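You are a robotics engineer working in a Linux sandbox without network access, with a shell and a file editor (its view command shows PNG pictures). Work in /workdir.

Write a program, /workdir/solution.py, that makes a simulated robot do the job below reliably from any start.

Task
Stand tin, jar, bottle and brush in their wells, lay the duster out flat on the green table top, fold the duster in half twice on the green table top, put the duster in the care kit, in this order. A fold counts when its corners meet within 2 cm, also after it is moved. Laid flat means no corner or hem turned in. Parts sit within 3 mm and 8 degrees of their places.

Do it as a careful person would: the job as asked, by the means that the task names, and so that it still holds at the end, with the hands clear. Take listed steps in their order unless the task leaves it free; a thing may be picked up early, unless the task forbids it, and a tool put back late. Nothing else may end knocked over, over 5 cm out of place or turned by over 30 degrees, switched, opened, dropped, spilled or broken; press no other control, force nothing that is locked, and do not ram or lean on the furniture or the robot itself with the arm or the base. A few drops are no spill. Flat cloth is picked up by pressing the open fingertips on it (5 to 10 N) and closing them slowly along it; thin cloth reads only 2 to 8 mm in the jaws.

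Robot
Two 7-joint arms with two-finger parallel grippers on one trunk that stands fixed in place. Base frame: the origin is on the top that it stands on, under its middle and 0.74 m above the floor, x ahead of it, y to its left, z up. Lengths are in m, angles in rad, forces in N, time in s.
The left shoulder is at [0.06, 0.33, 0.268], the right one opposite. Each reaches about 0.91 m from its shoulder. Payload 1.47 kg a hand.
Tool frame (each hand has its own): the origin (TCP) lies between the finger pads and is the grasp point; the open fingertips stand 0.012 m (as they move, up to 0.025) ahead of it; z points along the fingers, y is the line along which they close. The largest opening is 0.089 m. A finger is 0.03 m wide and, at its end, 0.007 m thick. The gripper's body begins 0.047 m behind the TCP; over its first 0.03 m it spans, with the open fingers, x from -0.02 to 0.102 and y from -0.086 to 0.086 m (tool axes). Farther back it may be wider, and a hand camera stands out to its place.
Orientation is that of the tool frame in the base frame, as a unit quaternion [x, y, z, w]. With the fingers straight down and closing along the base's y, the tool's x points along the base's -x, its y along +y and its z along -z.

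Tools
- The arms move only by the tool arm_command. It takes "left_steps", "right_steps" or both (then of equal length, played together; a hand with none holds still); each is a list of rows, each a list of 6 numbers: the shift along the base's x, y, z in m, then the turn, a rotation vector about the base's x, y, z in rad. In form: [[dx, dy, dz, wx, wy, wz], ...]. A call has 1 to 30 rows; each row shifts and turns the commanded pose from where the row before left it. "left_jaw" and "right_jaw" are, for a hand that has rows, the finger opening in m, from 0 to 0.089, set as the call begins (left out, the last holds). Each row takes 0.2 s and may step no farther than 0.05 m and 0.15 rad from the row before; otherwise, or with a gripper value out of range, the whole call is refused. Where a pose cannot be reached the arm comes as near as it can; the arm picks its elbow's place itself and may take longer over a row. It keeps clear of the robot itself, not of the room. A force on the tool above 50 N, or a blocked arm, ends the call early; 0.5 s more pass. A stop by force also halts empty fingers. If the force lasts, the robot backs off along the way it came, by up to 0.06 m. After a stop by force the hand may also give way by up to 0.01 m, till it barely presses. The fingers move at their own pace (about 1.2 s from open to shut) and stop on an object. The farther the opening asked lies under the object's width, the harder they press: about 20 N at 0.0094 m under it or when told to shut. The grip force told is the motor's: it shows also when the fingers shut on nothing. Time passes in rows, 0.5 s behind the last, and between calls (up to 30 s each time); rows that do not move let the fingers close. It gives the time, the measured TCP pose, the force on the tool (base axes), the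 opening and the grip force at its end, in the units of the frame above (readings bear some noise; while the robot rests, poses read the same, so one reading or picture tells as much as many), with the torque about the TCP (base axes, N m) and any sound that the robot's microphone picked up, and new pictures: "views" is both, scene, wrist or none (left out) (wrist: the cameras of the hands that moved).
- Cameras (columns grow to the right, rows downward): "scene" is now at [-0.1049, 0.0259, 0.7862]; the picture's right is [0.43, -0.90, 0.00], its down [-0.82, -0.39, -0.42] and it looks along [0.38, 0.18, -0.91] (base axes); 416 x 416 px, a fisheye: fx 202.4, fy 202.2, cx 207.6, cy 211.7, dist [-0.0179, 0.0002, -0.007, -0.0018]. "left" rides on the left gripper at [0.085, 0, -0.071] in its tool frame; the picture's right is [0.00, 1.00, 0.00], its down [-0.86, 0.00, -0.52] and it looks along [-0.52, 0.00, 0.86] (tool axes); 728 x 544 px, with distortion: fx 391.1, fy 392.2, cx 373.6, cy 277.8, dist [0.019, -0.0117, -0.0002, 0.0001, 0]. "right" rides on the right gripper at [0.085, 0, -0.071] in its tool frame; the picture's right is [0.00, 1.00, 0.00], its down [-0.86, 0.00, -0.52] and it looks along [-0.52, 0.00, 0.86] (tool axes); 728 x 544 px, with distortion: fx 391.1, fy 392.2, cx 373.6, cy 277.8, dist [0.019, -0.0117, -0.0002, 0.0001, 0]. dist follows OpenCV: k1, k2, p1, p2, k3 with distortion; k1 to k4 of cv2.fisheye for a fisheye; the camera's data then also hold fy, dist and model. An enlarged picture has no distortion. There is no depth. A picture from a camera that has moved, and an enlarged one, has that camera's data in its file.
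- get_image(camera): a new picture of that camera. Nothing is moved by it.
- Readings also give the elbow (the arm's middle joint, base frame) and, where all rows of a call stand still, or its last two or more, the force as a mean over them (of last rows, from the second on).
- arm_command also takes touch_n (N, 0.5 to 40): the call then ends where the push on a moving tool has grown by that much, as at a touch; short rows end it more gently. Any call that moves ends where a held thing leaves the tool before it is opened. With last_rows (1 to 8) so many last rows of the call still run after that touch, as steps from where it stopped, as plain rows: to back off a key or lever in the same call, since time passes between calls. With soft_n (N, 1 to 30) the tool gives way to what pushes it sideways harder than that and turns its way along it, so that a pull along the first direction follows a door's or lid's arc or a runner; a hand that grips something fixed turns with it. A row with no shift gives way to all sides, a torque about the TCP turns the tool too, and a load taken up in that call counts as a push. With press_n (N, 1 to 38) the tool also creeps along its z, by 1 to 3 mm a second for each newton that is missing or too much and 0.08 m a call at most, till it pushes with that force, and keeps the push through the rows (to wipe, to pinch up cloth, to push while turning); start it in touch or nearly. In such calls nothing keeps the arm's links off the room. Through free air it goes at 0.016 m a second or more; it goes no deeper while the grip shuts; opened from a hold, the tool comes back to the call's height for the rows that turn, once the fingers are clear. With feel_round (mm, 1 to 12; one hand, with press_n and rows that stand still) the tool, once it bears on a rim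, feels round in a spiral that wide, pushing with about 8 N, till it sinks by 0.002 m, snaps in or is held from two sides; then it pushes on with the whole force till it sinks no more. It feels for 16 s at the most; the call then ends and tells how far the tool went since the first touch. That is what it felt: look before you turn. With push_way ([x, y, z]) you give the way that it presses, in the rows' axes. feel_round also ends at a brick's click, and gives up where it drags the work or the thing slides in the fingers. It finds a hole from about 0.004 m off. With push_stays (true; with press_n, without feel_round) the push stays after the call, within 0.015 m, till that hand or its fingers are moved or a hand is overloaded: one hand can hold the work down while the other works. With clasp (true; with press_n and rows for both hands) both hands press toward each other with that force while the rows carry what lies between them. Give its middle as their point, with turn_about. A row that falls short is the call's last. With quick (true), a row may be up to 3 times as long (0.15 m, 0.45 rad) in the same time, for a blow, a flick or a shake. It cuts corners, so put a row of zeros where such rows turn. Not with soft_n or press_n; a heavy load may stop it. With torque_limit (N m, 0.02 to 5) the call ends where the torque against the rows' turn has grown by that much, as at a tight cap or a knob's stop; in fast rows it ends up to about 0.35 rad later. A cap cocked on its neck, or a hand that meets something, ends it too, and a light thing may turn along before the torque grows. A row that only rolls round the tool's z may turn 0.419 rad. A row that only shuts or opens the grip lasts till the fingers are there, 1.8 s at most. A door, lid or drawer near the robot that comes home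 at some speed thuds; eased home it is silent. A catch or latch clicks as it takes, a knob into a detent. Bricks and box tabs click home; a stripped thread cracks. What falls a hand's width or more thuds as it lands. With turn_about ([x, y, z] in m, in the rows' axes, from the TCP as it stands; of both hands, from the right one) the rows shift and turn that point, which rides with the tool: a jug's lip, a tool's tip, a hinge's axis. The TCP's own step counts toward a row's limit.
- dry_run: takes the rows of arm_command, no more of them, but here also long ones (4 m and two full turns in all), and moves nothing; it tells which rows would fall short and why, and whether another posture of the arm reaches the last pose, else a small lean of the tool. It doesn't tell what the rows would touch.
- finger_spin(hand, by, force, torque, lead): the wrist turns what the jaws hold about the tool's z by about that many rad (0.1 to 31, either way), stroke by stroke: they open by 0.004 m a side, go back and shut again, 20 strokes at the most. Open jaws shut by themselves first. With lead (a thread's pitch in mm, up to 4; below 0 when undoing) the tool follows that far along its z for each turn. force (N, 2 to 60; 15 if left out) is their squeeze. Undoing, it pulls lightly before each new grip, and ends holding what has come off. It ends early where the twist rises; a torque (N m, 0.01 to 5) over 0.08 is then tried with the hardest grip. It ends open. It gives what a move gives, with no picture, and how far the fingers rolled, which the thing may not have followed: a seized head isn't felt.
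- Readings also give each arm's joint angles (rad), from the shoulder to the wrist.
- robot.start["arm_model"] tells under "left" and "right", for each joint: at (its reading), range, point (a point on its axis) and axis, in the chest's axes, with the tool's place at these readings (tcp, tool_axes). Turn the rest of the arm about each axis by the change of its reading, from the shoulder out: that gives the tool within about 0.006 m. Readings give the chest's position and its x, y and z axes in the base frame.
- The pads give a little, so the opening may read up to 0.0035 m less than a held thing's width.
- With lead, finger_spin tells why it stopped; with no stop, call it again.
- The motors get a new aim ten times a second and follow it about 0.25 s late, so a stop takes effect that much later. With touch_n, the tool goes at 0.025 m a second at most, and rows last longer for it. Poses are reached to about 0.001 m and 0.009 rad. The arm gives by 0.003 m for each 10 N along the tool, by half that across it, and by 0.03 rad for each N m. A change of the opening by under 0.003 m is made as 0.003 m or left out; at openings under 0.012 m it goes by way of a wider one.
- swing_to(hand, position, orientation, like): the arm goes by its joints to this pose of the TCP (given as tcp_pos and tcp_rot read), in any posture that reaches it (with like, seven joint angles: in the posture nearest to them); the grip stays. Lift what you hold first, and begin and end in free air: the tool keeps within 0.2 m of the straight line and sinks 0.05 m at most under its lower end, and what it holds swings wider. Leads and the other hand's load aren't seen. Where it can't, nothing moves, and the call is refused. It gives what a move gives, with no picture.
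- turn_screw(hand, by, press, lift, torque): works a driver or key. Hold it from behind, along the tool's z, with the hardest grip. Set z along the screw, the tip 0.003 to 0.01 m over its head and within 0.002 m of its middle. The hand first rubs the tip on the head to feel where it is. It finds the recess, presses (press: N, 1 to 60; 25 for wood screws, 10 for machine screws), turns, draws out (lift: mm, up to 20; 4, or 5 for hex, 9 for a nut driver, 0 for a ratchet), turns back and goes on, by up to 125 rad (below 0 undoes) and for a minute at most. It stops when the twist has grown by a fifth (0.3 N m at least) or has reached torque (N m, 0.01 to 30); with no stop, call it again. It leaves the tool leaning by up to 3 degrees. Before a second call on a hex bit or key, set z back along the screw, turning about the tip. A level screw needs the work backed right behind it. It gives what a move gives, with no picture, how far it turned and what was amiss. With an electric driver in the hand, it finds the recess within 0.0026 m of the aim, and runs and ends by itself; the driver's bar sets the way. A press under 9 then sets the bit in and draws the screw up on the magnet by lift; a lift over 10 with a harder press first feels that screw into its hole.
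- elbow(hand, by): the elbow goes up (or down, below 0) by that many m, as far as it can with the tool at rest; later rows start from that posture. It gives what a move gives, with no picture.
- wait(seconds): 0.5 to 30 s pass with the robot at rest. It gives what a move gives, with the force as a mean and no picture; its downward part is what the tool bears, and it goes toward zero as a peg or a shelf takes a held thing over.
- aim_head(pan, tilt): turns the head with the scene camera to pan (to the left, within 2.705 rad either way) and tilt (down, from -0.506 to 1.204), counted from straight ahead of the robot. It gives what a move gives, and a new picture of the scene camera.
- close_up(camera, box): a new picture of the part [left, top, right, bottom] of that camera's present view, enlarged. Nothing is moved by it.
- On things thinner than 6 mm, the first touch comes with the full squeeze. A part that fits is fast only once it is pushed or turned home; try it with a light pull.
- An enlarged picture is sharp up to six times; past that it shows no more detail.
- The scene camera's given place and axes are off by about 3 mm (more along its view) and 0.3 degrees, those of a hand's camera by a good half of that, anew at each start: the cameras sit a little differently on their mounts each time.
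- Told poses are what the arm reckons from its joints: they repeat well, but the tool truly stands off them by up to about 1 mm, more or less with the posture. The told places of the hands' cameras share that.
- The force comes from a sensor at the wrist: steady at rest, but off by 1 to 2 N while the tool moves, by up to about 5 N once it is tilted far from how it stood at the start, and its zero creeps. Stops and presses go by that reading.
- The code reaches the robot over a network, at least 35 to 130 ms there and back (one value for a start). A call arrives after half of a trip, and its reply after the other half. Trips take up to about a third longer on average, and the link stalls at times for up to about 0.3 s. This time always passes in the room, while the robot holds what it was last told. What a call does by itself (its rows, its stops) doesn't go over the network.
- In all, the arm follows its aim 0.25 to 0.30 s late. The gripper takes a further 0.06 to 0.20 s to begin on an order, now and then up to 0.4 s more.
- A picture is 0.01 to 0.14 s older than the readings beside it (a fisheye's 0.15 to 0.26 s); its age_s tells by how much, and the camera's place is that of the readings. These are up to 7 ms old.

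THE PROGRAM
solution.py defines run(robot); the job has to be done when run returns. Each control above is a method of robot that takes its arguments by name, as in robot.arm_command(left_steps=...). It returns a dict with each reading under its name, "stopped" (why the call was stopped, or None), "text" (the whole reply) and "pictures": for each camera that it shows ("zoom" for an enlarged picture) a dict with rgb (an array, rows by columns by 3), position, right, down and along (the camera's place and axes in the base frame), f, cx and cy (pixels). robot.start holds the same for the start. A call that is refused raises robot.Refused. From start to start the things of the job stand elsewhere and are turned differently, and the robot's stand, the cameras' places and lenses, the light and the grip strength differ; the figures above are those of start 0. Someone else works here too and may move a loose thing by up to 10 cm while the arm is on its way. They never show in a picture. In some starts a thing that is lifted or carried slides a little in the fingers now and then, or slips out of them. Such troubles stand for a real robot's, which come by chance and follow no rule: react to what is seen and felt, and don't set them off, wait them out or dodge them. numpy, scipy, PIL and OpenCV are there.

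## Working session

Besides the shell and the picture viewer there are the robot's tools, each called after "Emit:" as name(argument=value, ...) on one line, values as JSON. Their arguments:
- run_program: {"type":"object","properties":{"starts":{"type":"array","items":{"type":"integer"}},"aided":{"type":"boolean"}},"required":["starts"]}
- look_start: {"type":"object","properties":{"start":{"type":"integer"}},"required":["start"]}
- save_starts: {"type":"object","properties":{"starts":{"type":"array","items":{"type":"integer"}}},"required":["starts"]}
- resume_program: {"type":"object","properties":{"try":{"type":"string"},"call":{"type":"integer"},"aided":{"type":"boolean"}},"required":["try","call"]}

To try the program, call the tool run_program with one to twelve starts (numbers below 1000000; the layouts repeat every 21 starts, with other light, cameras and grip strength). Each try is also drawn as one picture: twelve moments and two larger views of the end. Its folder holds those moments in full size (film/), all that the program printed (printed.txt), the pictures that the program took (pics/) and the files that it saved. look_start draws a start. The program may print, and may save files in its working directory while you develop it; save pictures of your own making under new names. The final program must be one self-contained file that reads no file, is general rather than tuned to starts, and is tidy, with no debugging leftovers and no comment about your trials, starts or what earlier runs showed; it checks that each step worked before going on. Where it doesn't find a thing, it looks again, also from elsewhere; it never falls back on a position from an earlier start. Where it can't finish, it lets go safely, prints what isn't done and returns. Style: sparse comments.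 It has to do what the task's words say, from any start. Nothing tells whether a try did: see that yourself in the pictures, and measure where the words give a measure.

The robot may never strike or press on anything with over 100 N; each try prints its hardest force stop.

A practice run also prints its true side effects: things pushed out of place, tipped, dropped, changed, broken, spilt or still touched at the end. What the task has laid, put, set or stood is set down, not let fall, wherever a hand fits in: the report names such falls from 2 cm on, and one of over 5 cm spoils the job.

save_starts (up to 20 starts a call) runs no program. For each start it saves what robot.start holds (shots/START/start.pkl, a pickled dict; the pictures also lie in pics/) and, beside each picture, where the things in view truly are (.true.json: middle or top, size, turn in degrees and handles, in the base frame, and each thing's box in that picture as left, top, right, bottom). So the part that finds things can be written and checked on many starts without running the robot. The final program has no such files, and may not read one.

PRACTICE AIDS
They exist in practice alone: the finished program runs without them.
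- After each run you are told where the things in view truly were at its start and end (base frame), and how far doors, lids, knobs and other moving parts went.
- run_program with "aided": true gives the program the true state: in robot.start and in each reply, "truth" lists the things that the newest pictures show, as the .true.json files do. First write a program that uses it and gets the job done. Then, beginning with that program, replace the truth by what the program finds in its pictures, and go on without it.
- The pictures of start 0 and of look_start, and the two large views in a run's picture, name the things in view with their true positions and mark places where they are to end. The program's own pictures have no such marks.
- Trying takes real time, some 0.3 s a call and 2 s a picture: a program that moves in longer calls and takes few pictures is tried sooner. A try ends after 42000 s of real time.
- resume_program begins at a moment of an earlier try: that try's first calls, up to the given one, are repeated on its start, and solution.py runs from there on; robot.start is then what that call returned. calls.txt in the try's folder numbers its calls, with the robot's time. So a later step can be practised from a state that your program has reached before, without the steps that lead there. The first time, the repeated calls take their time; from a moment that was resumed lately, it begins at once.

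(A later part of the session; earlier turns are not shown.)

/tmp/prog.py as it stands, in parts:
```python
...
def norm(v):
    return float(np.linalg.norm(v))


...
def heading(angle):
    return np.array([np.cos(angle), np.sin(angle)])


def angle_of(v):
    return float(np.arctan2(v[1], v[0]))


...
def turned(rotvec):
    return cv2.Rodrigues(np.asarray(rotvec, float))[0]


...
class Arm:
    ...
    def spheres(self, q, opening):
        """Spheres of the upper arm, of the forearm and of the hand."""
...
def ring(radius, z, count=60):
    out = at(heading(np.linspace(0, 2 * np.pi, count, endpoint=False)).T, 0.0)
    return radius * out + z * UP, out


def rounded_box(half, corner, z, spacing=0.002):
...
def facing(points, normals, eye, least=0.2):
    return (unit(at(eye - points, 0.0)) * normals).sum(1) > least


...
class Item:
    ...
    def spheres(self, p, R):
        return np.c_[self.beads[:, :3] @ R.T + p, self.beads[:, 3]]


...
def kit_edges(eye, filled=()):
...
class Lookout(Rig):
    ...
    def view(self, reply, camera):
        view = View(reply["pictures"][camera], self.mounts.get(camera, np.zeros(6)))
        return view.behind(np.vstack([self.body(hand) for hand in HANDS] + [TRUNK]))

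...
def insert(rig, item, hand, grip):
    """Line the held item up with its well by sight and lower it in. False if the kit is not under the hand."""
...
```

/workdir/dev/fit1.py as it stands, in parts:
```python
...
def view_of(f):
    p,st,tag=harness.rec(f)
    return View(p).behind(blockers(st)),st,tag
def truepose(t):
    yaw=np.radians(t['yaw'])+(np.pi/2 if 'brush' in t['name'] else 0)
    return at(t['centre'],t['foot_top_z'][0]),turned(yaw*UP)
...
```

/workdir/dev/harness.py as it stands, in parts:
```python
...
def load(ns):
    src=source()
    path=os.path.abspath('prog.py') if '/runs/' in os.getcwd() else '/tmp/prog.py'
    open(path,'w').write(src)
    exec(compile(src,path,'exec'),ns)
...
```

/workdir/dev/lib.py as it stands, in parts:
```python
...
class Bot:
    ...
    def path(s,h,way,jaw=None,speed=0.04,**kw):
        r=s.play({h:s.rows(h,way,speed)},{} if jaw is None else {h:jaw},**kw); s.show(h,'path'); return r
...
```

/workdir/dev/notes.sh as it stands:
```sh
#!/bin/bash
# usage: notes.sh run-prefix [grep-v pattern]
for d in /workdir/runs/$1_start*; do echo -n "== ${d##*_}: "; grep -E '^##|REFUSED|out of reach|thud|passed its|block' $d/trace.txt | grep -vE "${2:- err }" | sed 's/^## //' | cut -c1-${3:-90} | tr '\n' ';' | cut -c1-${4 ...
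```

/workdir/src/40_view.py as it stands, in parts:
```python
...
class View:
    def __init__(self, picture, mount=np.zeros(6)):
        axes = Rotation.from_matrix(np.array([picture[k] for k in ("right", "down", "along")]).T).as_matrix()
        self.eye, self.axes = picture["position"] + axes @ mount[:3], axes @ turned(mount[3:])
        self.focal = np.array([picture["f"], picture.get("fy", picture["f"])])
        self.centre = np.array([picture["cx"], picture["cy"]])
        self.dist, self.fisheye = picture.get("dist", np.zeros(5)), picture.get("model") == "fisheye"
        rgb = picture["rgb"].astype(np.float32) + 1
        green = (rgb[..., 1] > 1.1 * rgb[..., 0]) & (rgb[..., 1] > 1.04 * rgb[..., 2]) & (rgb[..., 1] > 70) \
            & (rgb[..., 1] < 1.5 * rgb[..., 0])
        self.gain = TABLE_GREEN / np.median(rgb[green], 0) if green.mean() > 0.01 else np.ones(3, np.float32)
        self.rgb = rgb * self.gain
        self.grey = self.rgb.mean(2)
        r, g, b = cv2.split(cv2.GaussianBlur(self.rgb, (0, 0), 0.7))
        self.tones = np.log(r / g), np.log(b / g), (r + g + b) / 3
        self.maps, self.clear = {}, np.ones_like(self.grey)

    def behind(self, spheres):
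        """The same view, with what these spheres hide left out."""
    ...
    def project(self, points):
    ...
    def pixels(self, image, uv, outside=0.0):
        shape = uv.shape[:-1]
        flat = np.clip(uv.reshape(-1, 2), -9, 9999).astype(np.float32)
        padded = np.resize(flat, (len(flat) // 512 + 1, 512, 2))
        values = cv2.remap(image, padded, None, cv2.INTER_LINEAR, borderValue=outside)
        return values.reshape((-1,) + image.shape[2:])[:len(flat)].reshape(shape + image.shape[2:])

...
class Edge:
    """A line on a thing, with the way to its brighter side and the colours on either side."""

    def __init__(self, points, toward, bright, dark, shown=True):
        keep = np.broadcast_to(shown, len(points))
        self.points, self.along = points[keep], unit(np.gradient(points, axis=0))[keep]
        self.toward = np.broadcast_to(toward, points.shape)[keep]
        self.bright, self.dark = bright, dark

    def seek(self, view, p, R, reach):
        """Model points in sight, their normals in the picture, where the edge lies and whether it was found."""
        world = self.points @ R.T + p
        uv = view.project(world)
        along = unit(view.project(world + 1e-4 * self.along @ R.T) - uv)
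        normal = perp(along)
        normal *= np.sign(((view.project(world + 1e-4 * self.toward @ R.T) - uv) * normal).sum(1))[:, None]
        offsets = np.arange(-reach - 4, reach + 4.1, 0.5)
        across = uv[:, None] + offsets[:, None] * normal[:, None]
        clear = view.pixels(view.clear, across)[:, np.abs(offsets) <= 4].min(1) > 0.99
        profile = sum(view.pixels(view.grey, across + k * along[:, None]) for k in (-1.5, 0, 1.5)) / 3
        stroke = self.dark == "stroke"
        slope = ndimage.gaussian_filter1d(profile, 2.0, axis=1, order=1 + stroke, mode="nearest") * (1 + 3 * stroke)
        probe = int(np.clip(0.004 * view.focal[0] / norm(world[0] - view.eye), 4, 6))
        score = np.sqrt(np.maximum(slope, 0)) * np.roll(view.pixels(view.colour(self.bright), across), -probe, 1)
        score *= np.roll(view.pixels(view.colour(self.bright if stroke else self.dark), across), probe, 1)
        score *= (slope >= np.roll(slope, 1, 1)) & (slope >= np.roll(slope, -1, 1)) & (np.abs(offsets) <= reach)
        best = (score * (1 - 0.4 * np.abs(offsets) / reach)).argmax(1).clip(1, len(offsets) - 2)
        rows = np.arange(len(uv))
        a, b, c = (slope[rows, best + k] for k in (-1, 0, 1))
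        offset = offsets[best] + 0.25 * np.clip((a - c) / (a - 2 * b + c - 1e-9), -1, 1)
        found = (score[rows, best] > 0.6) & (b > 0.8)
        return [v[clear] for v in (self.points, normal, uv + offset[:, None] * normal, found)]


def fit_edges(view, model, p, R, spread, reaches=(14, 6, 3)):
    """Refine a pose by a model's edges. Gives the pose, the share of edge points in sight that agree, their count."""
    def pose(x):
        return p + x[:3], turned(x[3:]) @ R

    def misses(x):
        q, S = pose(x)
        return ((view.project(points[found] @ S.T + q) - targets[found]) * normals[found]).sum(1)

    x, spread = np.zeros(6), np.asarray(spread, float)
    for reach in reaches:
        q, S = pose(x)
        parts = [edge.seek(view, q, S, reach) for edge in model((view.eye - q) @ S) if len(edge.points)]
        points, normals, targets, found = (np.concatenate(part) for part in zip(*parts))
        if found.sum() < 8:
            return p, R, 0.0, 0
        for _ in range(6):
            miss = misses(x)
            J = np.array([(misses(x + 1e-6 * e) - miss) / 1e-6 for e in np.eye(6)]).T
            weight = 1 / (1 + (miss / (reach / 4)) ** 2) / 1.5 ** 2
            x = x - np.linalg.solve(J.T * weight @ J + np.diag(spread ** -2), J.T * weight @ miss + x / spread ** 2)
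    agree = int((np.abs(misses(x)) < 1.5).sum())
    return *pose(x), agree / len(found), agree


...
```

Emit:
run_program(starts=[1,2,7,17,19,20], aided=true)

```text
start 1: the program ran to its end; ended at 237 s after 162 calls; force stops 0; side effects: none; picture: runs/012_start1/film.png
truly, at the start (base frame, m): care kit middle [0.402, -0.195, 0.015], turned 93.0 degrees; horsehair brush middle [0.241, -0.336, 0.018], turned 10.0 degrees; balm tin middle [0.185, -0.089, 0.014], turned 56.0 degrees; wax jar middle [0.176, -0.27, 0.021], turned 160.0 degrees; lotion bottle middle [0.192, -0.184, 0.042], turned -40.0 degrees; duster middle [0.291, 0.143, 0.018], its own corners [[0.34, 0.034, 0.001], [0.328, 0.132, 0.005], [0.19, 0.223, 0.001], [0.312, 0.133, 0.045]], 19% lying open; green table top top [0.2, 0.062, 0.0], turned 0.0 degrees; care kit top [0.399, -0.145, 0.005], turned 93.0 degrees
truly, at the end (base frame, m): care kit middle [0.402, -0.195, 0.015], turned 93.0 degrees; horsehair brush middle [0.407, -0.294, 0.03], turned -177.0 degrees; balm tin middle [0.469, -0.278, 0.026], turned -4.0 degrees; wax jar middle [0.343, -0.275, 0.033], turned 119.0 degrees; lotion bottle middle [0.343, -0.322, 0.054], turned -175.0 degrees; duster middle [0.291, 0.143, 0.018], its own corners [[0.34, 0.034, 0.001], [0.328, 0.132, 0.005], [0.19, 0.223, 0.001], [0.312, 0.133, 0.045]], 19% lying open; green table top top [0.2, 0.062, 0.0], turned 0.0 degrees; care kit top [0.399, -0.145, 0.005], turned 93.0 degrees

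start 2: the program ran to its end; ended at 204 s after 177 calls; force stops 0; side effects: none; picture: runs/012_start2/film.png
truly, at the start (base frame, m): care kit middle [0.446, -0.211, 0.015], turned 89.0 degrees; horsehair brush middle [0.196, -0.072, 0.018], turned -155.0 degrees; balm tin middle [0.058, -0.196, 0.014], turned 173.0 degrees; wax jar middle [0.232, -0.367, 0.021], turned 79.0 degrees; lotion bottle middle [0.296, -0.381, 0.042], turned 95.0 degrees; duster middle [0.375, 0.19, 0.02], its own corners [[0.407, 0.06, 0.001], [0.388, 0.19, 0.001], [0.276, 0.295, 0.001], [0.43, 0.174, 0.021]], 20% lying open; green table top top [0.25, 0.012, 0.0], turned 0.0 degrees; care kit top [0.447, -0.161, 0.005], turned 89.0 degrees
truly, at the end (base frame, m): care kit middle [0.448, -0.211, 0.015], turned 89.0 degrees; horsehair brush middle [0.445, -0.309, 0.03], turned 178.0 degrees; balm tin middle [0.508, -0.299, 0.026], turned 81.0 degrees; wax jar middle [0.383, -0.286, 0.033], turned 125.0 degrees; lotion bottle middle [0.38, -0.332, 0.054], turned -164.0 degrees; duster middle [0.375, 0.19, 0.02], its own corners [[0.407, 0.06, 0.001], [0.388, 0.19, 0.001], [0.276, 0.295, 0.001], [0.43, 0.174, 0.021]], 20% lying open; green table top top [0.25, 0.012, 0.0], turned 0.0 degrees; care kit top [0.449, -0.16, 0.005], turned 89.0 degrees

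start 7: the program ran to its end; ended at 499 s after 362 calls; force stops 0; side effects: none; picture: runs/012_start7/film.png
truly, at the start (base frame, m): care kit middle [0.455, -0.215, 0.015], turned -99.0 degrees; horsehair brush middle [0.191, -0.169, 0.018], turned 9.0 degrees; balm tin middle [0.25, -0.307, 0.014], turned -55.0 degrees; wax jar middle [0.326, -0.424, 0.021], turned 68.0 degrees; lotion bottle middle [0.281, -0.176, 0.042], turned 54.0 degrees; duster middle [0.354, 0.2, 0.016], its own corners [[0.398, 0.084, 0.002], [0.412, 0.186, 0.003], [0.272, 0.303, 0.001], [0.31, 0.17, 0.001]], 28% lying open; green table top top [0.25, 0.012, 0.0], turned 0.0 degrees; care kit top [0.447, -0.265, 0.005], turned -99.0 degrees
truly, at the end (base frame, m): care kit middle [0.455, -0.215, 0.015], turned -99.0 degrees; horsehair brush middle [0.388, 0.03, 0.018], turned -42.0 degrees; balm tin middle [0.407, -0.118, 0.026], turned -85.0 degrees; wax jar middle [0.531, -0.149, 0.033], turned 78.0 degrees; lotion bottle middle [0.539, -0.103, 0.054], turned 101.0 degrees; duster middle [0.354, 0.2, 0.016], its own corners [[0.398, 0.084, 0.002], [0.412, 0.186, 0.003], [0.272, 0.303, 0.001], [0.31, 0.17, 0.001]], 28% lying open; green table top top [0.25, 0.012, 0.0], turned 0.0 degrees; care kit top [0.447, -0.265, 0.005], turned -99.0 degrees

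start 17: the program ran to its end; ended at 139 s after 100 calls; force stops 0; side effects: none; picture: runs/012_start17/film.png
truly, at the start (base frame, m): care kit middle [0.416, -0.205, 0.015], turned 92.0 degrees; horsehair brush middle [0.056, -0.107, 0.018], turned 77.0 degrees; balm tin middle [0.203, -0.079, 0.014], turned 105.0 degrees; wax jar middle [0.242, -0.354, 0.021], turned -44.0 degrees; lotion bottle middle [0.248, -0.211, 0.042], turned -70.0 degrees; duster middle [0.313, 0.234, 0.021], its own corners [[0.342, 0.13, 0.001], [0.343, 0.225, 0.001], [0.241, 0.312, 0.001], [0.347, 0.207, 0.04]], 18% lying open; green table top top [0.2, 0.062, 0.0], turned 0.0 degrees; care kit top [0.415, -0.155, 0.005], turned 92.0 degrees
truly, at the end (base frame, m): care kit middle [0.416, -0.205, 0.015], turned 92.0 degrees; horsehair brush middle [0.419, -0.303, 0.03], turned -178.0 degrees; balm tin middle [0.481, -0.289, 0.026], turned 46.0 degrees; wax jar middle [0.356, -0.284, 0.033], turned -36.0 degrees; lotion bottle middle [0.355, -0.331, 0.054], turned 170.0 degrees; duster middle [0.313, 0.234, 0.021], its own corners [[0.342, 0.13, 0.001], [0.343, 0.225, 0.001], [0.241, 0.312, 0.001], [0.347, 0.207, 0.04]], 18% lying open; green table top top [0.2, 0.062, 0.0], turned 0.0 degrees; care kit top [0.415, -0.155, 0.005], turned 92.0 degrees

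start 19: the program ran to its end; ended at 288 s after 209 calls; force stops 0; side effects: none; picture: runs/012_start19/film.png
truly, at the start (base frame, m): care kit middle [0.36, -0.107, 0.015], turned 89.0 degrees; horsehair brush middle [0.258, -0.338, 0.018], turned -15.0 degrees; balm tin middle [0.168, -0.026, 0.014], turned -109.0 degrees; wax jar middle [0.357, -0.313, 0.021], turned 19.0 degrees; lotion bottle middle [0.049, -0.231, 0.042], turned 32.0 degrees; duster middle [0.296, 0.181, 0.02], its own corners [[0.314, 0.057, 0.003], [0.33, 0.171, 0.001], [0.196, 0.26, 0.001], [0.356, 0.162, 0.026]], 21% lying open; green table top top [0.2, 0.062, 0.0], turned 0.0 degrees; care kit top [0.361, -0.056, 0.005], turned 89.0 degrees
truly, at the end (base frame, m): care kit middle [0.36, -0.107, 0.015], turned 89.0 degrees; horsehair brush middle [0.258, -0.338, 0.018], turned -15.0 degrees; balm tin middle [0.422, -0.194, 0.026], turned -163.0 degrees; wax jar middle [0.296, -0.182, 0.033], turned 15.0 degrees; lotion bottle middle [0.293, -0.228, 0.054], turned 26.0 degrees; duster middle [0.296, 0.181, 0.02], its own corners [[0.314, 0.057, 0.003], [0.33, 0.171, 0.001], [0.196, 0.26, 0.001], [0.356, 0.162, 0.026]], 21% lying open; green table top top [0.2, 0.062, 0.0], turned 0.0 degrees; care kit top [0.361, -0.056, 0.005], turned 89.0 degrees

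start 20: the program ran to its end; ended at 188 s after 124 calls; force stops 0; side effects: none; picture: runs/012_start20/film.png
truly, at the start (base frame, m): care kit middle [0.439, -0.25, 0.015], turned 90.0 degrees; horsehair brush middle [0.227, -0.175, 0.018], turned 78.0 degrees; balm tin middle [0.085, -0.199, 0.014], turned 5.0 degrees; wax jar middle [0.181, -0.094, 0.021], turned -176.0 degrees; lotion bottle middle [0.257, -0.353, 0.042], turned -114.0 degrees; duster middle [0.387, 0.139, 0.017], its own corners [[0.413, 0.011, 0.009], [0.415, 0.134, 0.001], [0.278, 0.179, 0.001], [0.46, 0.147, 0.001]], 25% lying open; green table top top [0.25, 0.012, 0.0], turned 0.0 degrees; care kit top [0.439, -0.2, 0.005], turned 90.0 degrees
truly, at the end (base frame, m): care kit middle [0.439, -0.25, 0.015], turned 90.0 degrees; horsehair brush middle [0.438, -0.348, 0.03], turned -180.0 degrees; balm tin middle [0.501, -0.337, 0.026], turned -38.0 degrees; wax jar middle [0.375, -0.326, 0.033], turned 121.0 degrees; lotion bottle middle [0.372, -0.373, 0.054], turned 162.0 degrees; duster middle [0.387, 0.139, 0.017], its own corners [[0.413, 0.011, 0.009], [0.415, 0.134, 0.001], [0.278, 0.179, 0.001], [0.46, 0.147, 0.001]], 25% lying open; green table top top [0.25, 0.012, 0.0], turned 0.0 degrees; care kit top [0.439, -0.2, 0.005], turned 90.0 degrees
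```

```bash
cd /workdir; dev/notes.sh 012
```

```text
== start1: mount [ 1.1 -1.8  0.1 -0.2  1.   0.5] 3 0.5831017466388817;took tin right 1.1 0.0 0.074;depth 0.0123 [-0.2 -0.2  0.7];seated [ 0.31 -0.38  0.11] 0.001 1.0;took jar right 0.77 -0.3 0.063;took jar right 1.1 0.0 0.063;depth 0.0115 [-0.1 -0.4  0.6];seated [ 0.16 -0.45  0.13] 0.003 1.0;took bottle right 0.84 -0.15 0.056;depth 0.011 [-0.5 -0.1  0.4];seated [-0.31 -0.15  0.05] 0.002 0.69;took brush right 4.89 -0.3 0.056;took brush right 0.93 0.0 0.056;took brush right 0.93 0.0 0.056;depth 0.0117 [-0.2 -0.4 -0.1];seated [-0.09 -0.05 -0.19] 0.002 1.0;

== start17: mount [ 1.6 -1.1  6.1 -0.8  1.3  0.6] 3 0.7255825053743316;took tin right 1.06 0.0 0.074;depth 0.0122 [-0.1 -0.1  0. ];seated [0.35 0.06 0.12] 0.002 1.0;took jar right -0.13 -0.15 0.063;depth 0.0116 [ 0.  -0.4  0.6];seated [-0.23 -0.66  0.14] 0.004 1.0;took bottle right 0.57 0.0 0.056;depth 0.0108 [-0.2  0.1  0.9];seated [-0.99 -0.36  0.04] 0.002 0.7;took brush right 6.03 -0.15 0.056;depth 0.0119 [-0.1 -0.1  0.8];seated [ 0.86 -0.16 -0.17] 0.003 0.64;

== start19: mount [ 1.1 -0.8 -0.8  0.2 -0.8 -0.6] 3 0.6735827746729046;took tin right 0.93 0.0 0.074;depth 0.0119 [-0.1 -0.1 -0.2];seated [ 0.35 -1.01  0.09] 0.001 1.0;took jar right 0.06 0.0 0.063;depth 0.0116 [0.2 0.2 0.3];seated [ 0.32 -0.5   0.17] 0.004 1.0;took bottle right 1.66 -0.45 0.056;took bottle right 1.15 0.0 0.056;depth 0.0113 [-0.2 -0.1  0.5];seated [ 0.71 -0.02 -0.07] 0.008 0.7;      > right hand out of reach, approached as far as the arm can: row 1 (row 1: the arm w;the brush is not gripped squarely;      > right hand out of reach, approached as far as the arm can: row 1 (row 1: the arm w;the brush is not gripped squarely;      > right hand out of reach, approached as far as the arm can: row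 1 (row 1: the arm w;the brush is not gripped squarely;      > right hand out of reach, approached as far as the arm can: row 1 (row 1: the arm w;the brush is not gripped squarely;      > right h

== start2: mount [-0.5  0.8  1.   0.  -1.  -0.5] 3 1.5882070374254562;took tin right 1.58 -0.3 0.074;took tin right 0.68 0.0 0.074;depth 0.0125 [ 0.2 -0.4 -0.2];seated [-0.05 -0.57  0.06] 0.001 1.0;took jar right -0.82 -0.15 0.063;depth 0.0212 [ 0.2  0.1 -0.2];depth 0.0215 [ 0.3  0.  -0.2];depth 0.0219 [ 0.1 -0.1  0.1];depth 0.0218 [ 0.1 -0.1  0.2];depth 0.0216 [ 0.1 -0.4  0.1];depth 0.0221 [ 0.1 -0.1  0.1];depth 0.0216 [ 0.6 -0.4 -0.3];depth 0.0115 [ 0.3 -0.6  1. ];seated [ 0.5  -0.58  0.03] 0.004 1.0;took bottle right -0.22 0.0 0.056;depth 0.0108 [-0.1 -0.4  0.6];seated [ 0.65 -0.21 -0.09] 0.002 0.69;took brush right 2.01 0.0 0.056;depth 0.0122 [ 0.  -0.2  0.9];seated [-0.01 -0.12 -0.25] 0.008 0.99;

== start20: mount [-1.1 -0.  -0.9 -3.9 -0.4 -0.1] 3 1.3009283109377023;took tin right 1.36 -0.3 0.074;took tin right 0.14 0.0 0.074;depth 0.0119 [ 0.2 -0.1  0. ];seated [ 0.16 -0.13  0.14] 0.001 1.0;took jar right 1.09 0.0 0.063;depth 0.0114 [-0.3  0.   0.5];seated [ 0.24 -0.47 -0.14] 0.001 1.0;took bottle right -0.11 -0.15 0.056;depth 0.0108 [ 0.1 -0.2  0.3];seated [-0.09  0.05 -0.06] 0.005 0.69;took brush right 6.08 0.0 0.056;depth 0.0118 [0.1 0.  0.4];seated [ 0.23 -0.19 -0.31] 0.005 1.0;

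== start7: mount [0.3 1.2 0.2 1.1 1.2 0.6] 3 0.7206683604755494;the tin is not between the fingers;took tin right 0.44 0.0 0.074;depth 0.0121 [-0.3  0.2 -0.3];seated [ 0.    0.49 -0.05] 0.002 1.0;took jar right -0.34 0.0 0.063;depth 0.0116 [-0.5  0.   0.2];seated [ 0.03  0.58 -0.15] 0.003 1.0;took bottle right 0.61 0.0 0.056;depth 0.0107 [-0.5 -1.   0. ];seated [-1.06  0.19  0.19] 0.003 0.94;took brush right 1.73 0.0 0.056;depth 0.0259 [ 0.1  0.3 -0.3];took brush right 0.84 0.0 0.056;took brush right 0.84 0.0 0.056;took brush right 0.84 0.0 0.056;took brush right 0.84 0.0 0.056;took brush right 0.84 0.0 0.056;took brush right 0.84 0.0 0.056;depth 0.021 [-0.4 -0.3  0. ];depth 0.0214 [-0.5  0.4  0. ];took brush right 0.84 0.0 0.056;GAVE UP the brush is not in its well;
```

```bash
cd /workdir; grep '##' runs/012_start2/trace.txt | grep -A22 'took jar' | cut -c4-70 | tr '\n' ';'; echo; echo; grep -v '^      q' runs/012_start7/trace.txt | grep -v get_image | grep -A26 -m1 'took brush' | cut -c1-130; echo;  grep -v '^      q' runs/012_start1/trace.txt | grep -v get_image | grep -A7 -m1 'took brush right 0.93' | cut -c1-130;  grep -v '^      q' runs/012_start7/trace.txt | grep -B8 -m1 'not between' | cut -c1-130; grep -B3 -A3 -m1 'out of reach' runs/012_start19/trace.txt | cut -c1-220
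```

```text
took jar right -0.82 -0.15 0.063;jar err [-0.01 -1.41 36.8 ] lean 0.0032 -0.747;jar err [ 0.79  0.14 33.15] lean 0.0046 -0.749;jar err [ 0.39  0.53 28.43] lean 0.0023 -0.749;jar err [ 0.33  0.08 26.5 ] lean 0.0022 -0.749;depth 0.0212 [ 0.2  0.1 -0.2];jar err [ 0.36  0.03 33.96] lean 0.006 -0.75;jar err [-0.2   0.09 33.6 ] lean 0.0087 -0.751;jar err [-0.25 -0.17 28.81] lean 0.0076 -0.751;depth 0.0215 [ 0.3  0.  -0.2];jar err [-0.19  1.02 36.33] lean 0.0043 -0.752;jar err [ 1.02  0.54 33.63] lean 0.0063 -0.751;jar err [ 0.76 -0.16 28.89] lean 0.0047 -0.751;depth 0.0219 [ 0.1 -0.1  0.1];jar err [ 1.09  0.81 36.39] lean 0.0054 -0.751;jar err [-1.22 -0.34 33.12] lean 0.0077 -0.753;jar err [-1.04 -0.29 29.25] lean 0.0021 -0.753;jar err [-0.96 -0.6  26.82] lean 0.0027 -0.753;jar err [-0.96 -0.85 26.98] lean 0.0044 -0.753;depth 0.0218 [ 0.1 -0.1  0.2];jar err [-0.91  1.01 33.89] lean 0.003 -0.752;jar err [ 0.06  0.77 33.55] lean 0.0058 -0.752;jar err [-0.24  0.19 29.43] lean 0.007 -0.753;

## took brush right 1.73 0.0 0.056
[98 t=134.5 137s] arm_command {} R n=29 p=[0.4693, -0.1167, 0.0829] F=[-0.3, -0.2, -0.3] o=0.034/25.5
## brush err [ 2.25  0.03 39.69] lean 0.1486 3.138
[100 t=135.9 139s] arm_command {} R n=3 p=[0.4693, -0.1203, 0.0765] F=[0.0, 0.0, -0.8] o=0.034/25.3
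## brush err [-0.67 -0.26 33.51] lean 0.0077 -3.139
[102 t=137.2 141s] arm_command {} R n=2 p=[0.4695, -0.1211, 0.0719] F=[0.1, 0.2, -0.3] o=0.034/25.4
[104 t=140.5 146s] arm_command {} R n=3 p=[0.471, -0.1182, 0.0839] F=[-0.2, 0.0, -0.9] o=0.034/25.4
## brush err [ 2.2   1.55 41.22] lean 0.101 3.138
[106 t=141.7 148s] arm_command {} R n=2 p=[0.4692, -0.1196, 0.0755] F=[0.3, 0.4, -0.5] o=0.034/25.8
## brush err [-1.82 -0.64 29.6 ] lean 0.0734 3.139
[108 t=144.3 153s] arm_command {} R n=1 p=[0.4697, -0.1182, 0.0756] F=[0.1, 0.2, -1.1] o=0.034/25.1
## brush err [ 4.6  -0.24 37.11] lean 0.2566 -3.139
[110 t=145.8 155s] arm_command {} R n=3 p=[0.4686, -0.123, 0.0659] F=[0.5, 1.4, 1.0] o=0.034/25.6
## brush err [-2.79  5.03 16.61] lean 0.2708 -3.141
[112 t=149.2 161s] arm_command {} R n=5 p=[0.4659, -0.1144, 0.0775] F=[-0.2, -0.1, -0.6] o=0.034/25.6
## brush err [ 2.79 -2.68 37.04] lean 0.2773 3.132
[114 t=152.5 167s] arm_command {} R n=4 p=[0.4696, -0.1224, 0.0672] F=[0.9, 0.9, -0.5] o=0.034/25.6
[115 t=153.5 168s] arm_command {'touch_n': 4} R n=10 p=[0.4695, -0.123, 0.0664] F=[0.1, 0.3, -0.3] o=0.034/25.2
      > stopped in row 2 (right hand): touch
## depth 0.0259 [ 0.1  0.3 -0.3]
[116 t=154.5 169s] arm_command {} R n=2 p=[0.4695, -0.1233, 0.0742] F=[0.0, 0.8, -1.0] o=0.034/25.5
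[118 t=158.0 175s] arm_command {} R n=5 p=[0.4694, -0.1184, 0.0827] F=[-0.4, -0.1, -0.5] o=0.034/25.6
## brush err [ 1.6   0.37 41.41] lean 0.0913 3.133
[120 t=159.5 177s] arm_command {} R n=3 p=[0.4682, -0.1201, 0.0739] F=[0.1, 0.2, -0.5] o=0.034/25.1
[122 t=166.5 186s] arm_command {} R n=21 p=[0.3867, 0.0301, 0.0927] F=[-0.1, -0.3, 0.0] o=0.034/25.6
[123 t=170.7 190s] arm_command {'touch_n': 3} R n=22 p=[0.3872, 0.0301, 0.0453] F=[0.0, -0.3, 0.4] o=0.034/25.1
      > stopped in row 18 (right hand): touch

## took brush right 0.93 0.0 0.056
[116 t=172.2 172s] arm_command {} R n=30 p=[0.3975, -0.2547, 0.0838] F=[-0.1, -0.2, -0.4] o=0.034/24.9
[117 t=173.6 173s] arm_command {} R n=4 p=[0.4065, -0.2952, 0.0836] F=[-0.4, -0.1, -0.4] o=0.034/25.1
## brush err [ 1.55 -0.43 38.79] lean 0.1292 3.134
[119 t=174.9 175s] arm_command {} R n=2 p=[0.4058, -0.2907, 0.0778] F=[0.3, -0.2, -0.4] o=0.034/24.3
## brush err [ 0.61  0.16 33.71] lean 0.0288 -3.131
[121 t=177.7 180s] arm_command {} R n=2 p=[0.4059, -0.2907, 0.0726] F=[0.1, -0.1, -0.5] o=0.034/25.3
[123 t=180.9 185s] arm_command {} R n=3 p=[0.4069, -0.2951, 0.0837] F=[0.0, 0.0, -0.2] o=0.034/25.5
[10 t=None 24s] get_image {'camera': 'right'}
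## mount [0.3 1.2 0.2 1.1 1.2 0.6] 3 0.7206683604755494
[11 t=26.4 26s] arm_command {'right_jaw': 0.074} R n=10 p=[0.2537, -0.305, 0.1132] F=[0.4, 0.0, -0.1] o=0.074/0.1
[12 t=None 27s] get_image {'camera': 'right'}
[13 t=27.6 28s] arm_command {} R n=2 p=[0.2526, -0.3058, 0.0688] F=[0.2, -0.5, 0.1] o=0.074/0.0
[14 t=29.6 29s] arm_command {'touch_n': 5} R n=7 p=[0.253, -0.3059, 0.0378] F=[-0.2, -0.1, 0.1] o=0.074/0.1
[15 t=None 30s] get_image {'camera': 'right'}
[16 t=31.1 31s] arm_command {} R n=4 p=[0.2532, -0.3053, 0.1134] F=[-0.2, -0.4, -0.6] o=0.074/0.2
## the tin is not between the fingers
[99 t=143.4 149s] arm_command {} R n=2 p=[0.2584, -0.3452, 0.079] F=[-0.5, 0.2, 0.2] o=0.0557/0.0
      qr [-0.696, -0.84, 0.463, 3.119, 0.777, 1.005, 0.958]
[100 t=144.2 150s] arm_command {'touch_n': 5} R n=8 p=[0.2579, -0.3452, 0.0778] F=[-0.6, 0.4, 0.4] o=0.0557/0.1
      > right hand out of reach, approached as far as the arm can: row 1 (row 1: the arm would meet the robot's body; short by 0.004 m and 0.0 rad)
      qr [-0.693, -0.84, 0.466, 3.122, 0.782, 1.0, 0.956]
[101 t=None 150s] get_image {'camera': 'right'}
[102 t=145.8 151s] arm_command {'right_jaw': 0.024} R n=1 p=[0.258, -0.3453, 0.0779] F=[-0.9, 0.1, 0.4] o=0.0237/0.0
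```

```bash
cd /workdir; python dev/fit1.py runs/012_start7/rec/{099,103,015}_right.png $(ls runs/012_start2/rec/*.png | awk -F/ '{n=substr($NF,1,3)+0} n>=63' | head -1); grep -n -m3 'depth 0.02' -B2 runs/012_start2/trace.txt | grep '\[' | cut -c1-100;  python - <<'E'
import pickle,glob
for f in sorted(glob.glob('/workdir/runs/012_start7/rec/*.pkl'))[3:8]:
    st=pickle.load(open(f,'rb'))[1]; print(f[-13:],[(t['centre'],t['tilt']) for t in st['truth'] if 'tin' in t['name']])
E
```

```text
t7/rec/099_right.png brush | kit [-0.6  1.8  0. ] 0.90 83 | tin [-0.9  1.2  0.4] 1.00 58 | jar [ 0.3  2.4 -0.2] 1.00 45 | bottle [-0.5  2.9 -0.3] 0.83 55 | brush [-0.4  1.4  0.9] 0.36 18
t7/rec/103_right.png brush | kit [-0.7  0.9  0.5] 0.49 37 | tin [-0.6  0.7  0.9] 1.00 44 | jar [0.6 1.7 0.2] 1.00 36 | bottle [-0.3  2.3  0.1] 0.80 49 | brush [0.5 0.3 9.3] 0.59 26
t7/rec/015_right.png tin | kit [0. 0. 0.] 0.00 0 | tin [0.5 0.3 0.2] 1.00 56 | jar [0. 0. 0.] 0.00 0 | bottle [0. 0. 0.] 0.00 0 | brush [ 0.8 -0.1  0.8] 1.00 26
t2/rec/064_right.png jar | kit [ 1.3 -1.7  1.5] 0.99 253 | tin [0. 0. 0.] 0.00 0 | jar [ 1.1 -1.5  0.9] 1.00 48 | bottle [ 4.  -2.   2.2] 1.00 27 | brush [-1.5 -2.  -1.1] 1.00 61
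125-      qr [1.595, -0.719, -1.501, 2.553, -0.829, 1.03, 0.768]
126:## depth 0.0212 [ 0.2  0.1 -0.2]
141-      qr [1.602, -0.703, -1.503, 2.548, -0.82, 1.026, 0.766]
142:## depth 0.0215 [ 0.3  0.  -0.2]
157-      qr [1.616, -0.7, -1.517, 2.534, -0.796, 1.03, 0.745]
158:## depth 0.0219 [ 0.1 -0.1  0.1]
010_right.pkl [([0.25, -0.307, 0.014], 0)]
012_right.pkl [([0.25, -0.307, 0.014], 0)]
015_right.pkl [([0.262, -0.235, 0.014], 0)]
018_right.pkl [([0.262, -0.235, 0.014], 0)]
020_right.pkl [([0.262, -0.235, 0.014], 0)]
```

View /workdir/viz/m.png

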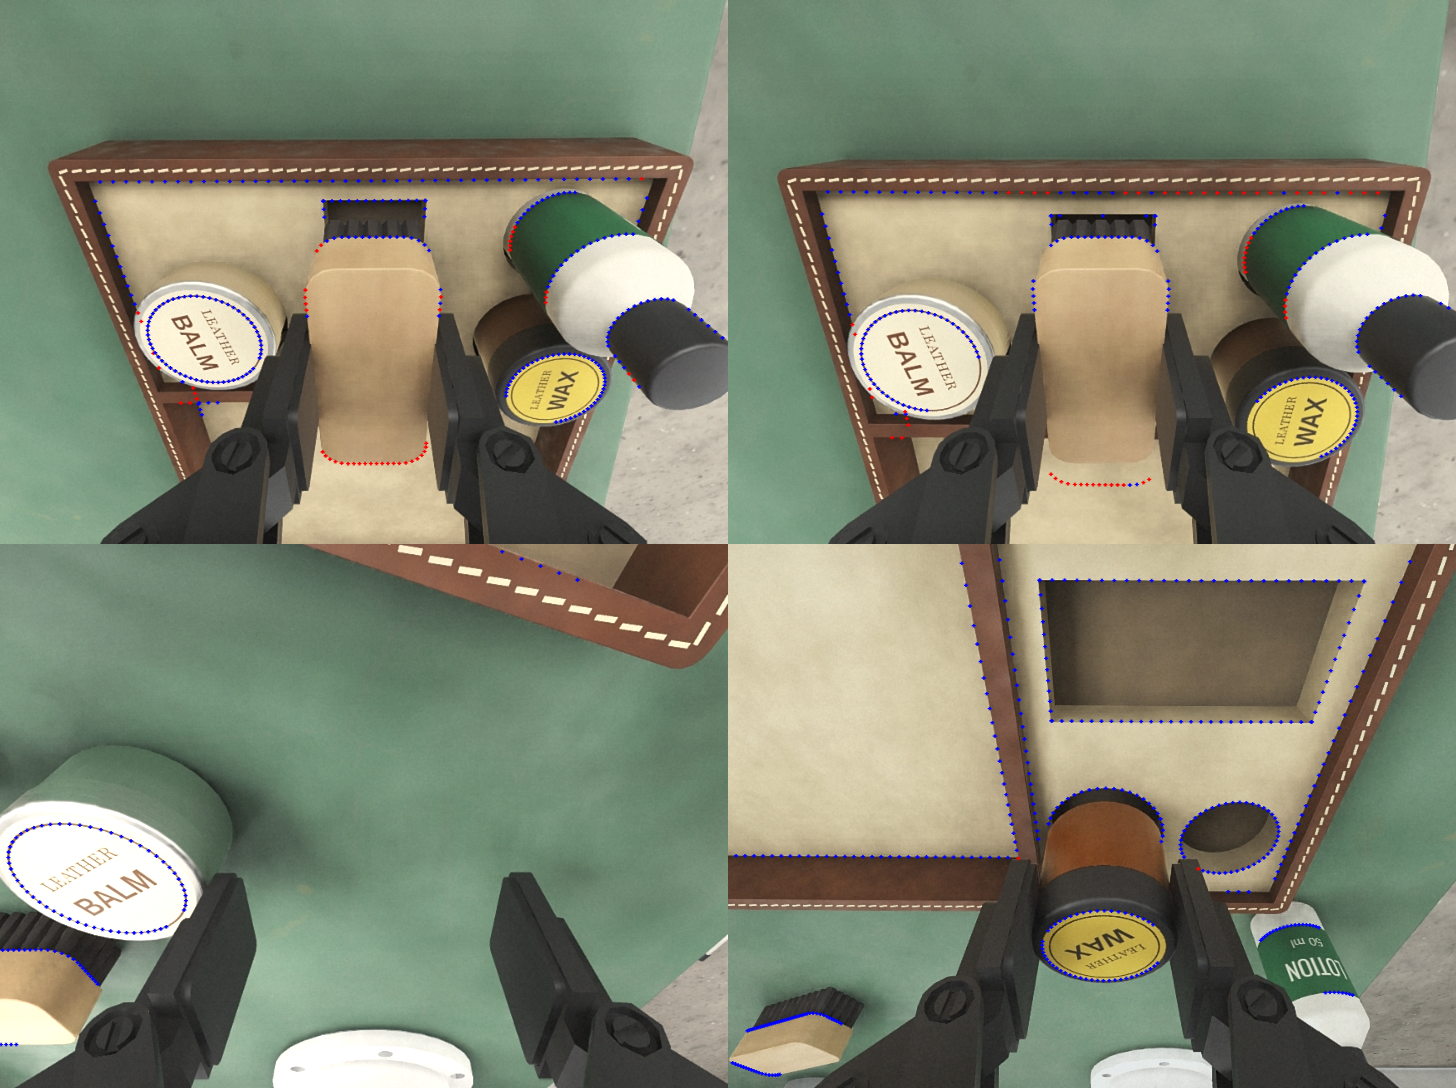

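```bash
cd /workdir; grep -v '^      q' runs/012_start2/trace.txt | grep -v get_image | awk '/took jar/{f=1} /took bottle/{f=0} f' | grep -B3 'depth' | grep -v stopped | sed 's/arm_command//; s/o=0.*//' | cut -c1-110 | tail -32; python - <<'E'
import pickle,glob
for f in sorted(glob.glob('/workdir/runs/012_start2/rec/*.pkl')):
    _,st,tag=pickle.load(open(f,'rb'))
    if tag=='jar': print(f[-13:-10],[t['centre'][:2]+[t['yaw']] for t in st['truth'] if 'kit' in t['name'] and 'centre' in t][0][:2],end='')
E
```

```text
## jar err [ 0.33  0.08 26.5 ] lean 0.0022 -0.749
[67 t=92.1 96s]  {'touch_n': 4} R n=10 p=[0.3846, -0.2869, 0.0688] F=[0.2, 0.1, -0.2] 
## depth 0.0212 [ 0.2  0.1 -0.2]
--
## jar err [-0.25 -0.17 28.81] lean 0.0076 -0.751
[74 t=97.6 105s]  {'touch_n': 4} R n=11 p=[0.3854, -0.2869, 0.0691] F=[0.3, 0.0, -0.2] 
## depth 0.0215 [ 0.3  0.  -0.2]
--
## jar err [ 0.76 -0.16 28.89] lean 0.0047 -0.751
[81 t=103.1 113s]  {'touch_n': 4} R n=11 p=[0.3869, -0.2859, 0.0695] F=[0.1, -0.1, 0.1] 
## depth 0.0219 [ 0.1 -0.1  0.1]
--
[92 t=109.4 123s]  {} R n=1 p=[0.3874, -0.2875, 0.0745] F=[0.3, -0.1, -0.3] 
[93 t=111.0 124s]  {'touch_n': 4} R n=10 p=[0.3876, -0.2877, 0.0695] F=[0.1, -0.1, 0.2] 
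## depth 0.0218 [ 0.1 -0.1  0.2]
--
## jar err [-0.24  0.19 29.43] lean 0.007 -0.753
[100 t=116.2 132s]  {'touch_n': 4} R n=11 p=[0.3884, -0.2876, 0.0694] F=[0.1, -0.4, 0.1] 
## depth 0.0216 [ 0.1 -0.4  0.1]
--
## jar err [ 0.1  -0.76 29.74] lean 0.0014 -0.752
[107 t=121.5 139s]  {'touch_n': 4} R n=11 p=[0.3896, -0.2868, 0.0697] F=[0.1, -0.1, 0.1] 
## depth 0.0221 [ 0.1 -0.1  0.1]
--
## jar err [-0.26 -0.34 27.15] lean 0.0045 -0.748
[117 t=129.2 150s]  {'touch_n': 4} R n=10 p=[0.3891, -0.2869, 0.0683] F=[0.6, -0.4, -0.3] 
## depth 0.0216 [ 0.6 -0.4 -0.3]
--
## jar err [ 0.29  0.24 27.01] lean 0.006 -0.75
[126 t=136.3 161s]  {'touch_n': 4} R n=10 p=[0.3895, -0.2866, 0.0583] F=[0.3, -0.6, 1.0] 
## depth 0.0115 [ 0.3 -0.6  1. ]
051 [0.446, -0.211]053 [0.446, -0.211]056 [0.446, -0.211]058 [0.446, -0.211]060 [0.446, -0.211]062 [0.446, -0.211]064 [0.446, -0.211]066 [0.446, -0.211]069 [0.446, -0.211]071 [0.446, -0.211]073 [0.446, -0.211]076 [0.447, -0.211]078 [0.447, -0.211]080 [0.447, -0.211]083 [0.447, -0.211]085 [0.447, -0.211]087 [0.447, -0.211]089 [0.447, -0.211]091 [0.447, -0.211]095 [0.447, -0.211]097 [0.447, -0.211]099 [0.447, -0.211]102 [0.448, -0.211]104 [0.448, -0.211]106 [0.448, -0.211]110 [0.448, -0.211]112 [0.448, -0.211]114 [0.448, -0.211]116 [0.448, -0.211]119 [0.448, -0.211]121 [0.448, -0.211]123 [0.448, -0.211]125 [0.448, -0.211]130 [0.448, -0.211]
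```

```bash
cd /workdir; python - <<'E'
s=open('src/40_view.py').read()
s=s.replace('''        self.grey = self.rgb.mean(2)
''','''        self.grey, self.red = self.rgb.mean(2), 3 * (self.rgb[..., 0] - self.rgb[..., 1])
''')
s=s.replace('''    """A line on a thing, with the way to its brighter side and the colours on either side."""

    def __init__(self, points, toward, bright, dark, shown=True):''','''    """A line on a thing, with the way to its brighter (or redder) side and the colours on either side."""

    def __init__(self, points, toward, bright, dark, shown=True, red=False):''')
s=s.replace("self.bright, self.dark = bright, dark","self.bright, self.dark, self.red = bright, dark, red")
s=s.replace('''        profile = sum(view.pixels(view.grey, across''','''        profile = sum(view.pixels(view.red if self.red else view.grey, across''')
s=s.replace('''        self.maps, self.clear = {}, np.ones_like(self.grey)''','''        self.maps, self.clear = {"any": np.ones_like(self.grey)}, np.ones_like(self.grey)''')
s=s.replace('''def fit_edges(view, model, p, R, spread, reaches=(14, 6, 3)):''','''def fit_edges(view, model, p, R, spread, reaches=(14, 6, 3), axes=np.eye(3)):''')
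s=s.replace("return p + x[:3], turned(x[3:]) @ R","return p + axes @ x[:3], turned(axes @ x[3:]) @ R")
s=s.replace("weight = 1 / (1 + (miss / (reach / 4)) ** 2) / 1.5 ** 2","weight = 1 / (miss ** 2 + (reach / 5) ** 2)")
open('src/40_view.py','w').write(s)
E
cat > dev/bundle.py <<'E'
import sys; sys.path.insert(0,'/workdir/dev')
from fit1 import *
import scipy.sparse as sp
G=dict(tin_ring=0.0205,tin_z=0.0283,jar_disc=0.01717,jar_z=0.0423,lid_r=0.0205,lid_z=0.03,foot_r=0.02,foot_z=0.001,
  b_r=0.0171,b_low=0.0163,b_high=0.0499,b_neck=0.0683,b_cap=0.0093,b_sh=0.057,br_l=0.0375,br_w=0.017,br_low=0.0183,br_z=0.0358,br_tl=0.0375,br_tw=0.017,
  ou=0.1525,ov=0.102,oz=0.029,fu=0.1525,fv=0.102)
def tin(eye): return [Edge(*ring(G['tin_ring'],G['tin_z']),"label","stroke")]
def jar(eye):
    d,o=ring(G['jar_disc'],G['jar_z']); l,_=ring(G['lid_r'],G['lid_z']); f,_=ring(G['foot_r'],G['foot_z'])
    return [Edge(d,-o,"yellow","not yellow"),Edge(l,-UP,"amber","not amber",facing(l,o,eye,0.5),True),Edge(f,UP,"amber","not amber",facing(f,o,eye,0.5),True)]
def bottle(eye):
    neck,out=ring(G['b_cap'],G['b_neck'],40); edges=[Edge(neck,-UP,"white","black",facing(neck,out,eye))]
    for z,way in((G['b_low'],-UP),(G['b_high'],UP)):
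        points,out=ring(G['b_r'],z); edges.append(Edge(points,way,"white","band",facing(points,out,eye,0.4)))
    for side in(-1,1):
        out=at(heading(angle_of(eye)+side*np.arccos(0.0093/max(norm(eye[:2]),0.01))),0.0)
        edges.append(Edge(G['b_cap']*out+np.linspace(0.07,0.08,6)[:,None]*UP,out,"not black","black"))
    return edges
def brush(eye):
    top,out=rounded_box((G['br_tl'],G['br_tw']),0.0084,G['br_z'],0.00207); low,o2=rounded_box((G['br_l'],G['br_w']),0.0084,G['br_low'],0.00207)
    return [Edge(top,-out,"tan","any",~facing(top,out,eye,-0.05),True),Edge(low,UP-o2,"tan","not wood",facing(low,o2,eye,0.05))]
def kit(eye,filled):
    top,out=rounded_box((G['ou'],G['ov']),0.02,G['oz'],0.0041); low,o2=rounded_box((G['fu'],G['fv']),0.02,0.0,0.0041)
    return kit_edges(eye,filled)+[Edge(top,-out,"leather","table",(np.abs(out).max(1)>.999)&~facing(top,out,eye,-0.03),True),Edge(low,UP,"leather","table",(np.abs(o2).max(1)>.999)&facing(low,o2,eye,0.03),True)]
keys=list(G); G0=dict(G); idx={}; prior=[]
def var(name,sig):
    if name not in idx: idx[name]=len(prior); prior.extend(sig)
    return idx[name]
for k in keys: var(k,[0.003])
obs=[]
for d in sorted(glob.glob('runs/012*'))+sorted(glob.glob('runs/008*'))[:6]:
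    for f in sorted(glob.glob(d+'/rec/*_right.png'))[:45]:
        v0,st,tag=view_of(f)
        if st['right_tcp_pos'][2]>0.3: continue
        tr={t['name'].split()[-1]:t for t in st['truth'] if 'centre' in t}
        filled=[it.name for it in ITEMS if it.name in tr and abs(tr[it.name]['foot_top_z'][0]-0.012)<0.002]
        for name,model in dict(tin=tin,jar=jar,bottle=bottle,brush=brush,kit=lambda e,fl=filled:kit(e,fl)).items():
            if name not in tr: continue
            t=tr[name]
            if t['foot_top_z'][0]>0.0005 or norm(v0.eye-t['centre'])>(0.35 if name=='kit' else 0.22) or (name=='bottle' and norm(v0.eye[:2]-t['centre'][:2])<0.3*v0.eye[2]): continue
            v=v0.behind([s_ for it in ITEMS if it.name in tr and it.name!=name for s_ in it.spheres(*truepose(tr[it.name]))]); v.e0,v.a0=v.eye.copy(),v.axes.copy()
            v.rgb=v.tones=None if False else v.tones
            p0,R0=truepose(t); p,R,share,n=fit_edges(v,model,p0,R0,[.01,.01,.004,.003,.003,.1],(14,14,6,3))
            if n<(100 if name=='kit' else 25) or share<0.5 or norm(p-p0)>0.009: continue
            obs.append(dict(v=v,name=name,model=model,p0=p0,R0=R0,f=f,m=var(('m',d),[.002]*3+[.003]*3),w=var(('w',f),[.00025]*3+[.0005]*3),t=var(('t',f if name!='kit' else d,name,tuple(t['centre'])),[.0004,.0004,.006]),fit=(p,R)))
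prior=np.array(prior); X=np.zeros(len(prior)); print(len(obs),len(X))
def setup(o,X):
    v=o['v']; m=X[o['m']:o['m']+6]; w=X[o['w']:o['w']+6]; t=X[o['t']:o['t']+3]
    v.eye=v.e0+v.a0@m[:3]+w[:3]; v.axes=turned(w[3:])@v.a0@turned(m[3:])
    return o['p0']+[t[0],t[1],0],turned(t[2]*UP)@o['R0']
for it,reach in enumerate((7,6,5,4,3,3)):
    rows=[];rhs=[];stat={}
    for o in obs:
        v=o['v']; model=o['model']
        if it==0: v.eye,v.axes=v.e0,v.a0
        ps,Rs=o['fit'] if it==0 else setup(o,X)
        eye=(v.eye-ps)@Rs; es=model(eye); allp=np.vstack([e.points for e in es]); grp=np.concatenate([[i]*len(e.points) for i,e in enumerate(es)])
        P,N,T,ok=(np.concatenate(x) for x in zip(*[e.seek(v,ps,Rs,reach) for e in es if len(e.points)]))
        if ok.sum()<8: continue
        sel=cdist(P[ok],allp).argmin(1); N,T=N[ok],T[ok]; ga=grp[cdist(P,allp).argmin(1)]
        def res(X,pts=allp):
            p,R=setup(o,X); return ((v.project(pts[sel]@R.T+p)-T)*N).sum(1)
        r=res(X); w=1/np.sqrt(1+(r/(20 if it==0 else reach/4))**2)/1.0; cols=[];J=[]
        for j in [*range(o['m'],o['m']+6),*range(o['w'],o['w']+6),*range(o['t'],o['t']+3)]:
            Y=X.copy(); Y[j]+=1e-6; cols.append(j); J.append((res(Y)-r)/1e-6)
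        for k in keys:
            if (o['name']=='kit')!=(k in('ou','ov','oz','fu','fv')): continue
            G[k]+=1e-8; pts=np.vstack([e.points for e in model(eye)]); G[k]-=1e-8
            if pts.shape==allp.shape and np.abs(pts-allp).max()>1e-10: cols.append(idx[k]); J.append((res(X,pts)-r)/1e-8)
        J=np.array(J).T*w[:,None]
        rows.append(sp.csr_matrix((J.ravel(),np.tile(cols,len(r)),np.arange(len(r)+1)*len(cols)),shape=(len(r),len(X)))); rhs.append(r*w)
        for g_ in np.unique(grp[sel]): stat.setdefault((o['name'],int(g_-len(es))),[]).append((np.median(r[grp[sel]==g_]),np.median(abs(r[grp[sel]==g_])),ok[ga==g_].mean()))
    A=sp.vstack(rows); b=np.concatenate(rhs); H=(A.T@A).toarray()+np.diag(prior**-2.)
    X-=np.linalg.solve(H,A.T@b+X/prior**2)
    for k in keys: G[k]=G0[k]+X[idx[k]]
print({k:np.mean(v,0).round(2).tolist() for k,v in sorted(stat.items())})
C=np.sqrt(np.diag(np.linalg.inv(H)))
print(', '.join(f"{k}={G[k]*1000:.2f}({C[idx[k]]*1000:.2f})" for k in keys))
E
free -g | head -2; time python dev/bundle.py
```

```text
               total        used        free      shared  buff/cache   available
Mem:               3           0           3           0           0           3bash:  2992 Killed                     python dev/bundle.py

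real	1m26.693s
user	0m16.096s
sys	0m25.139s
```

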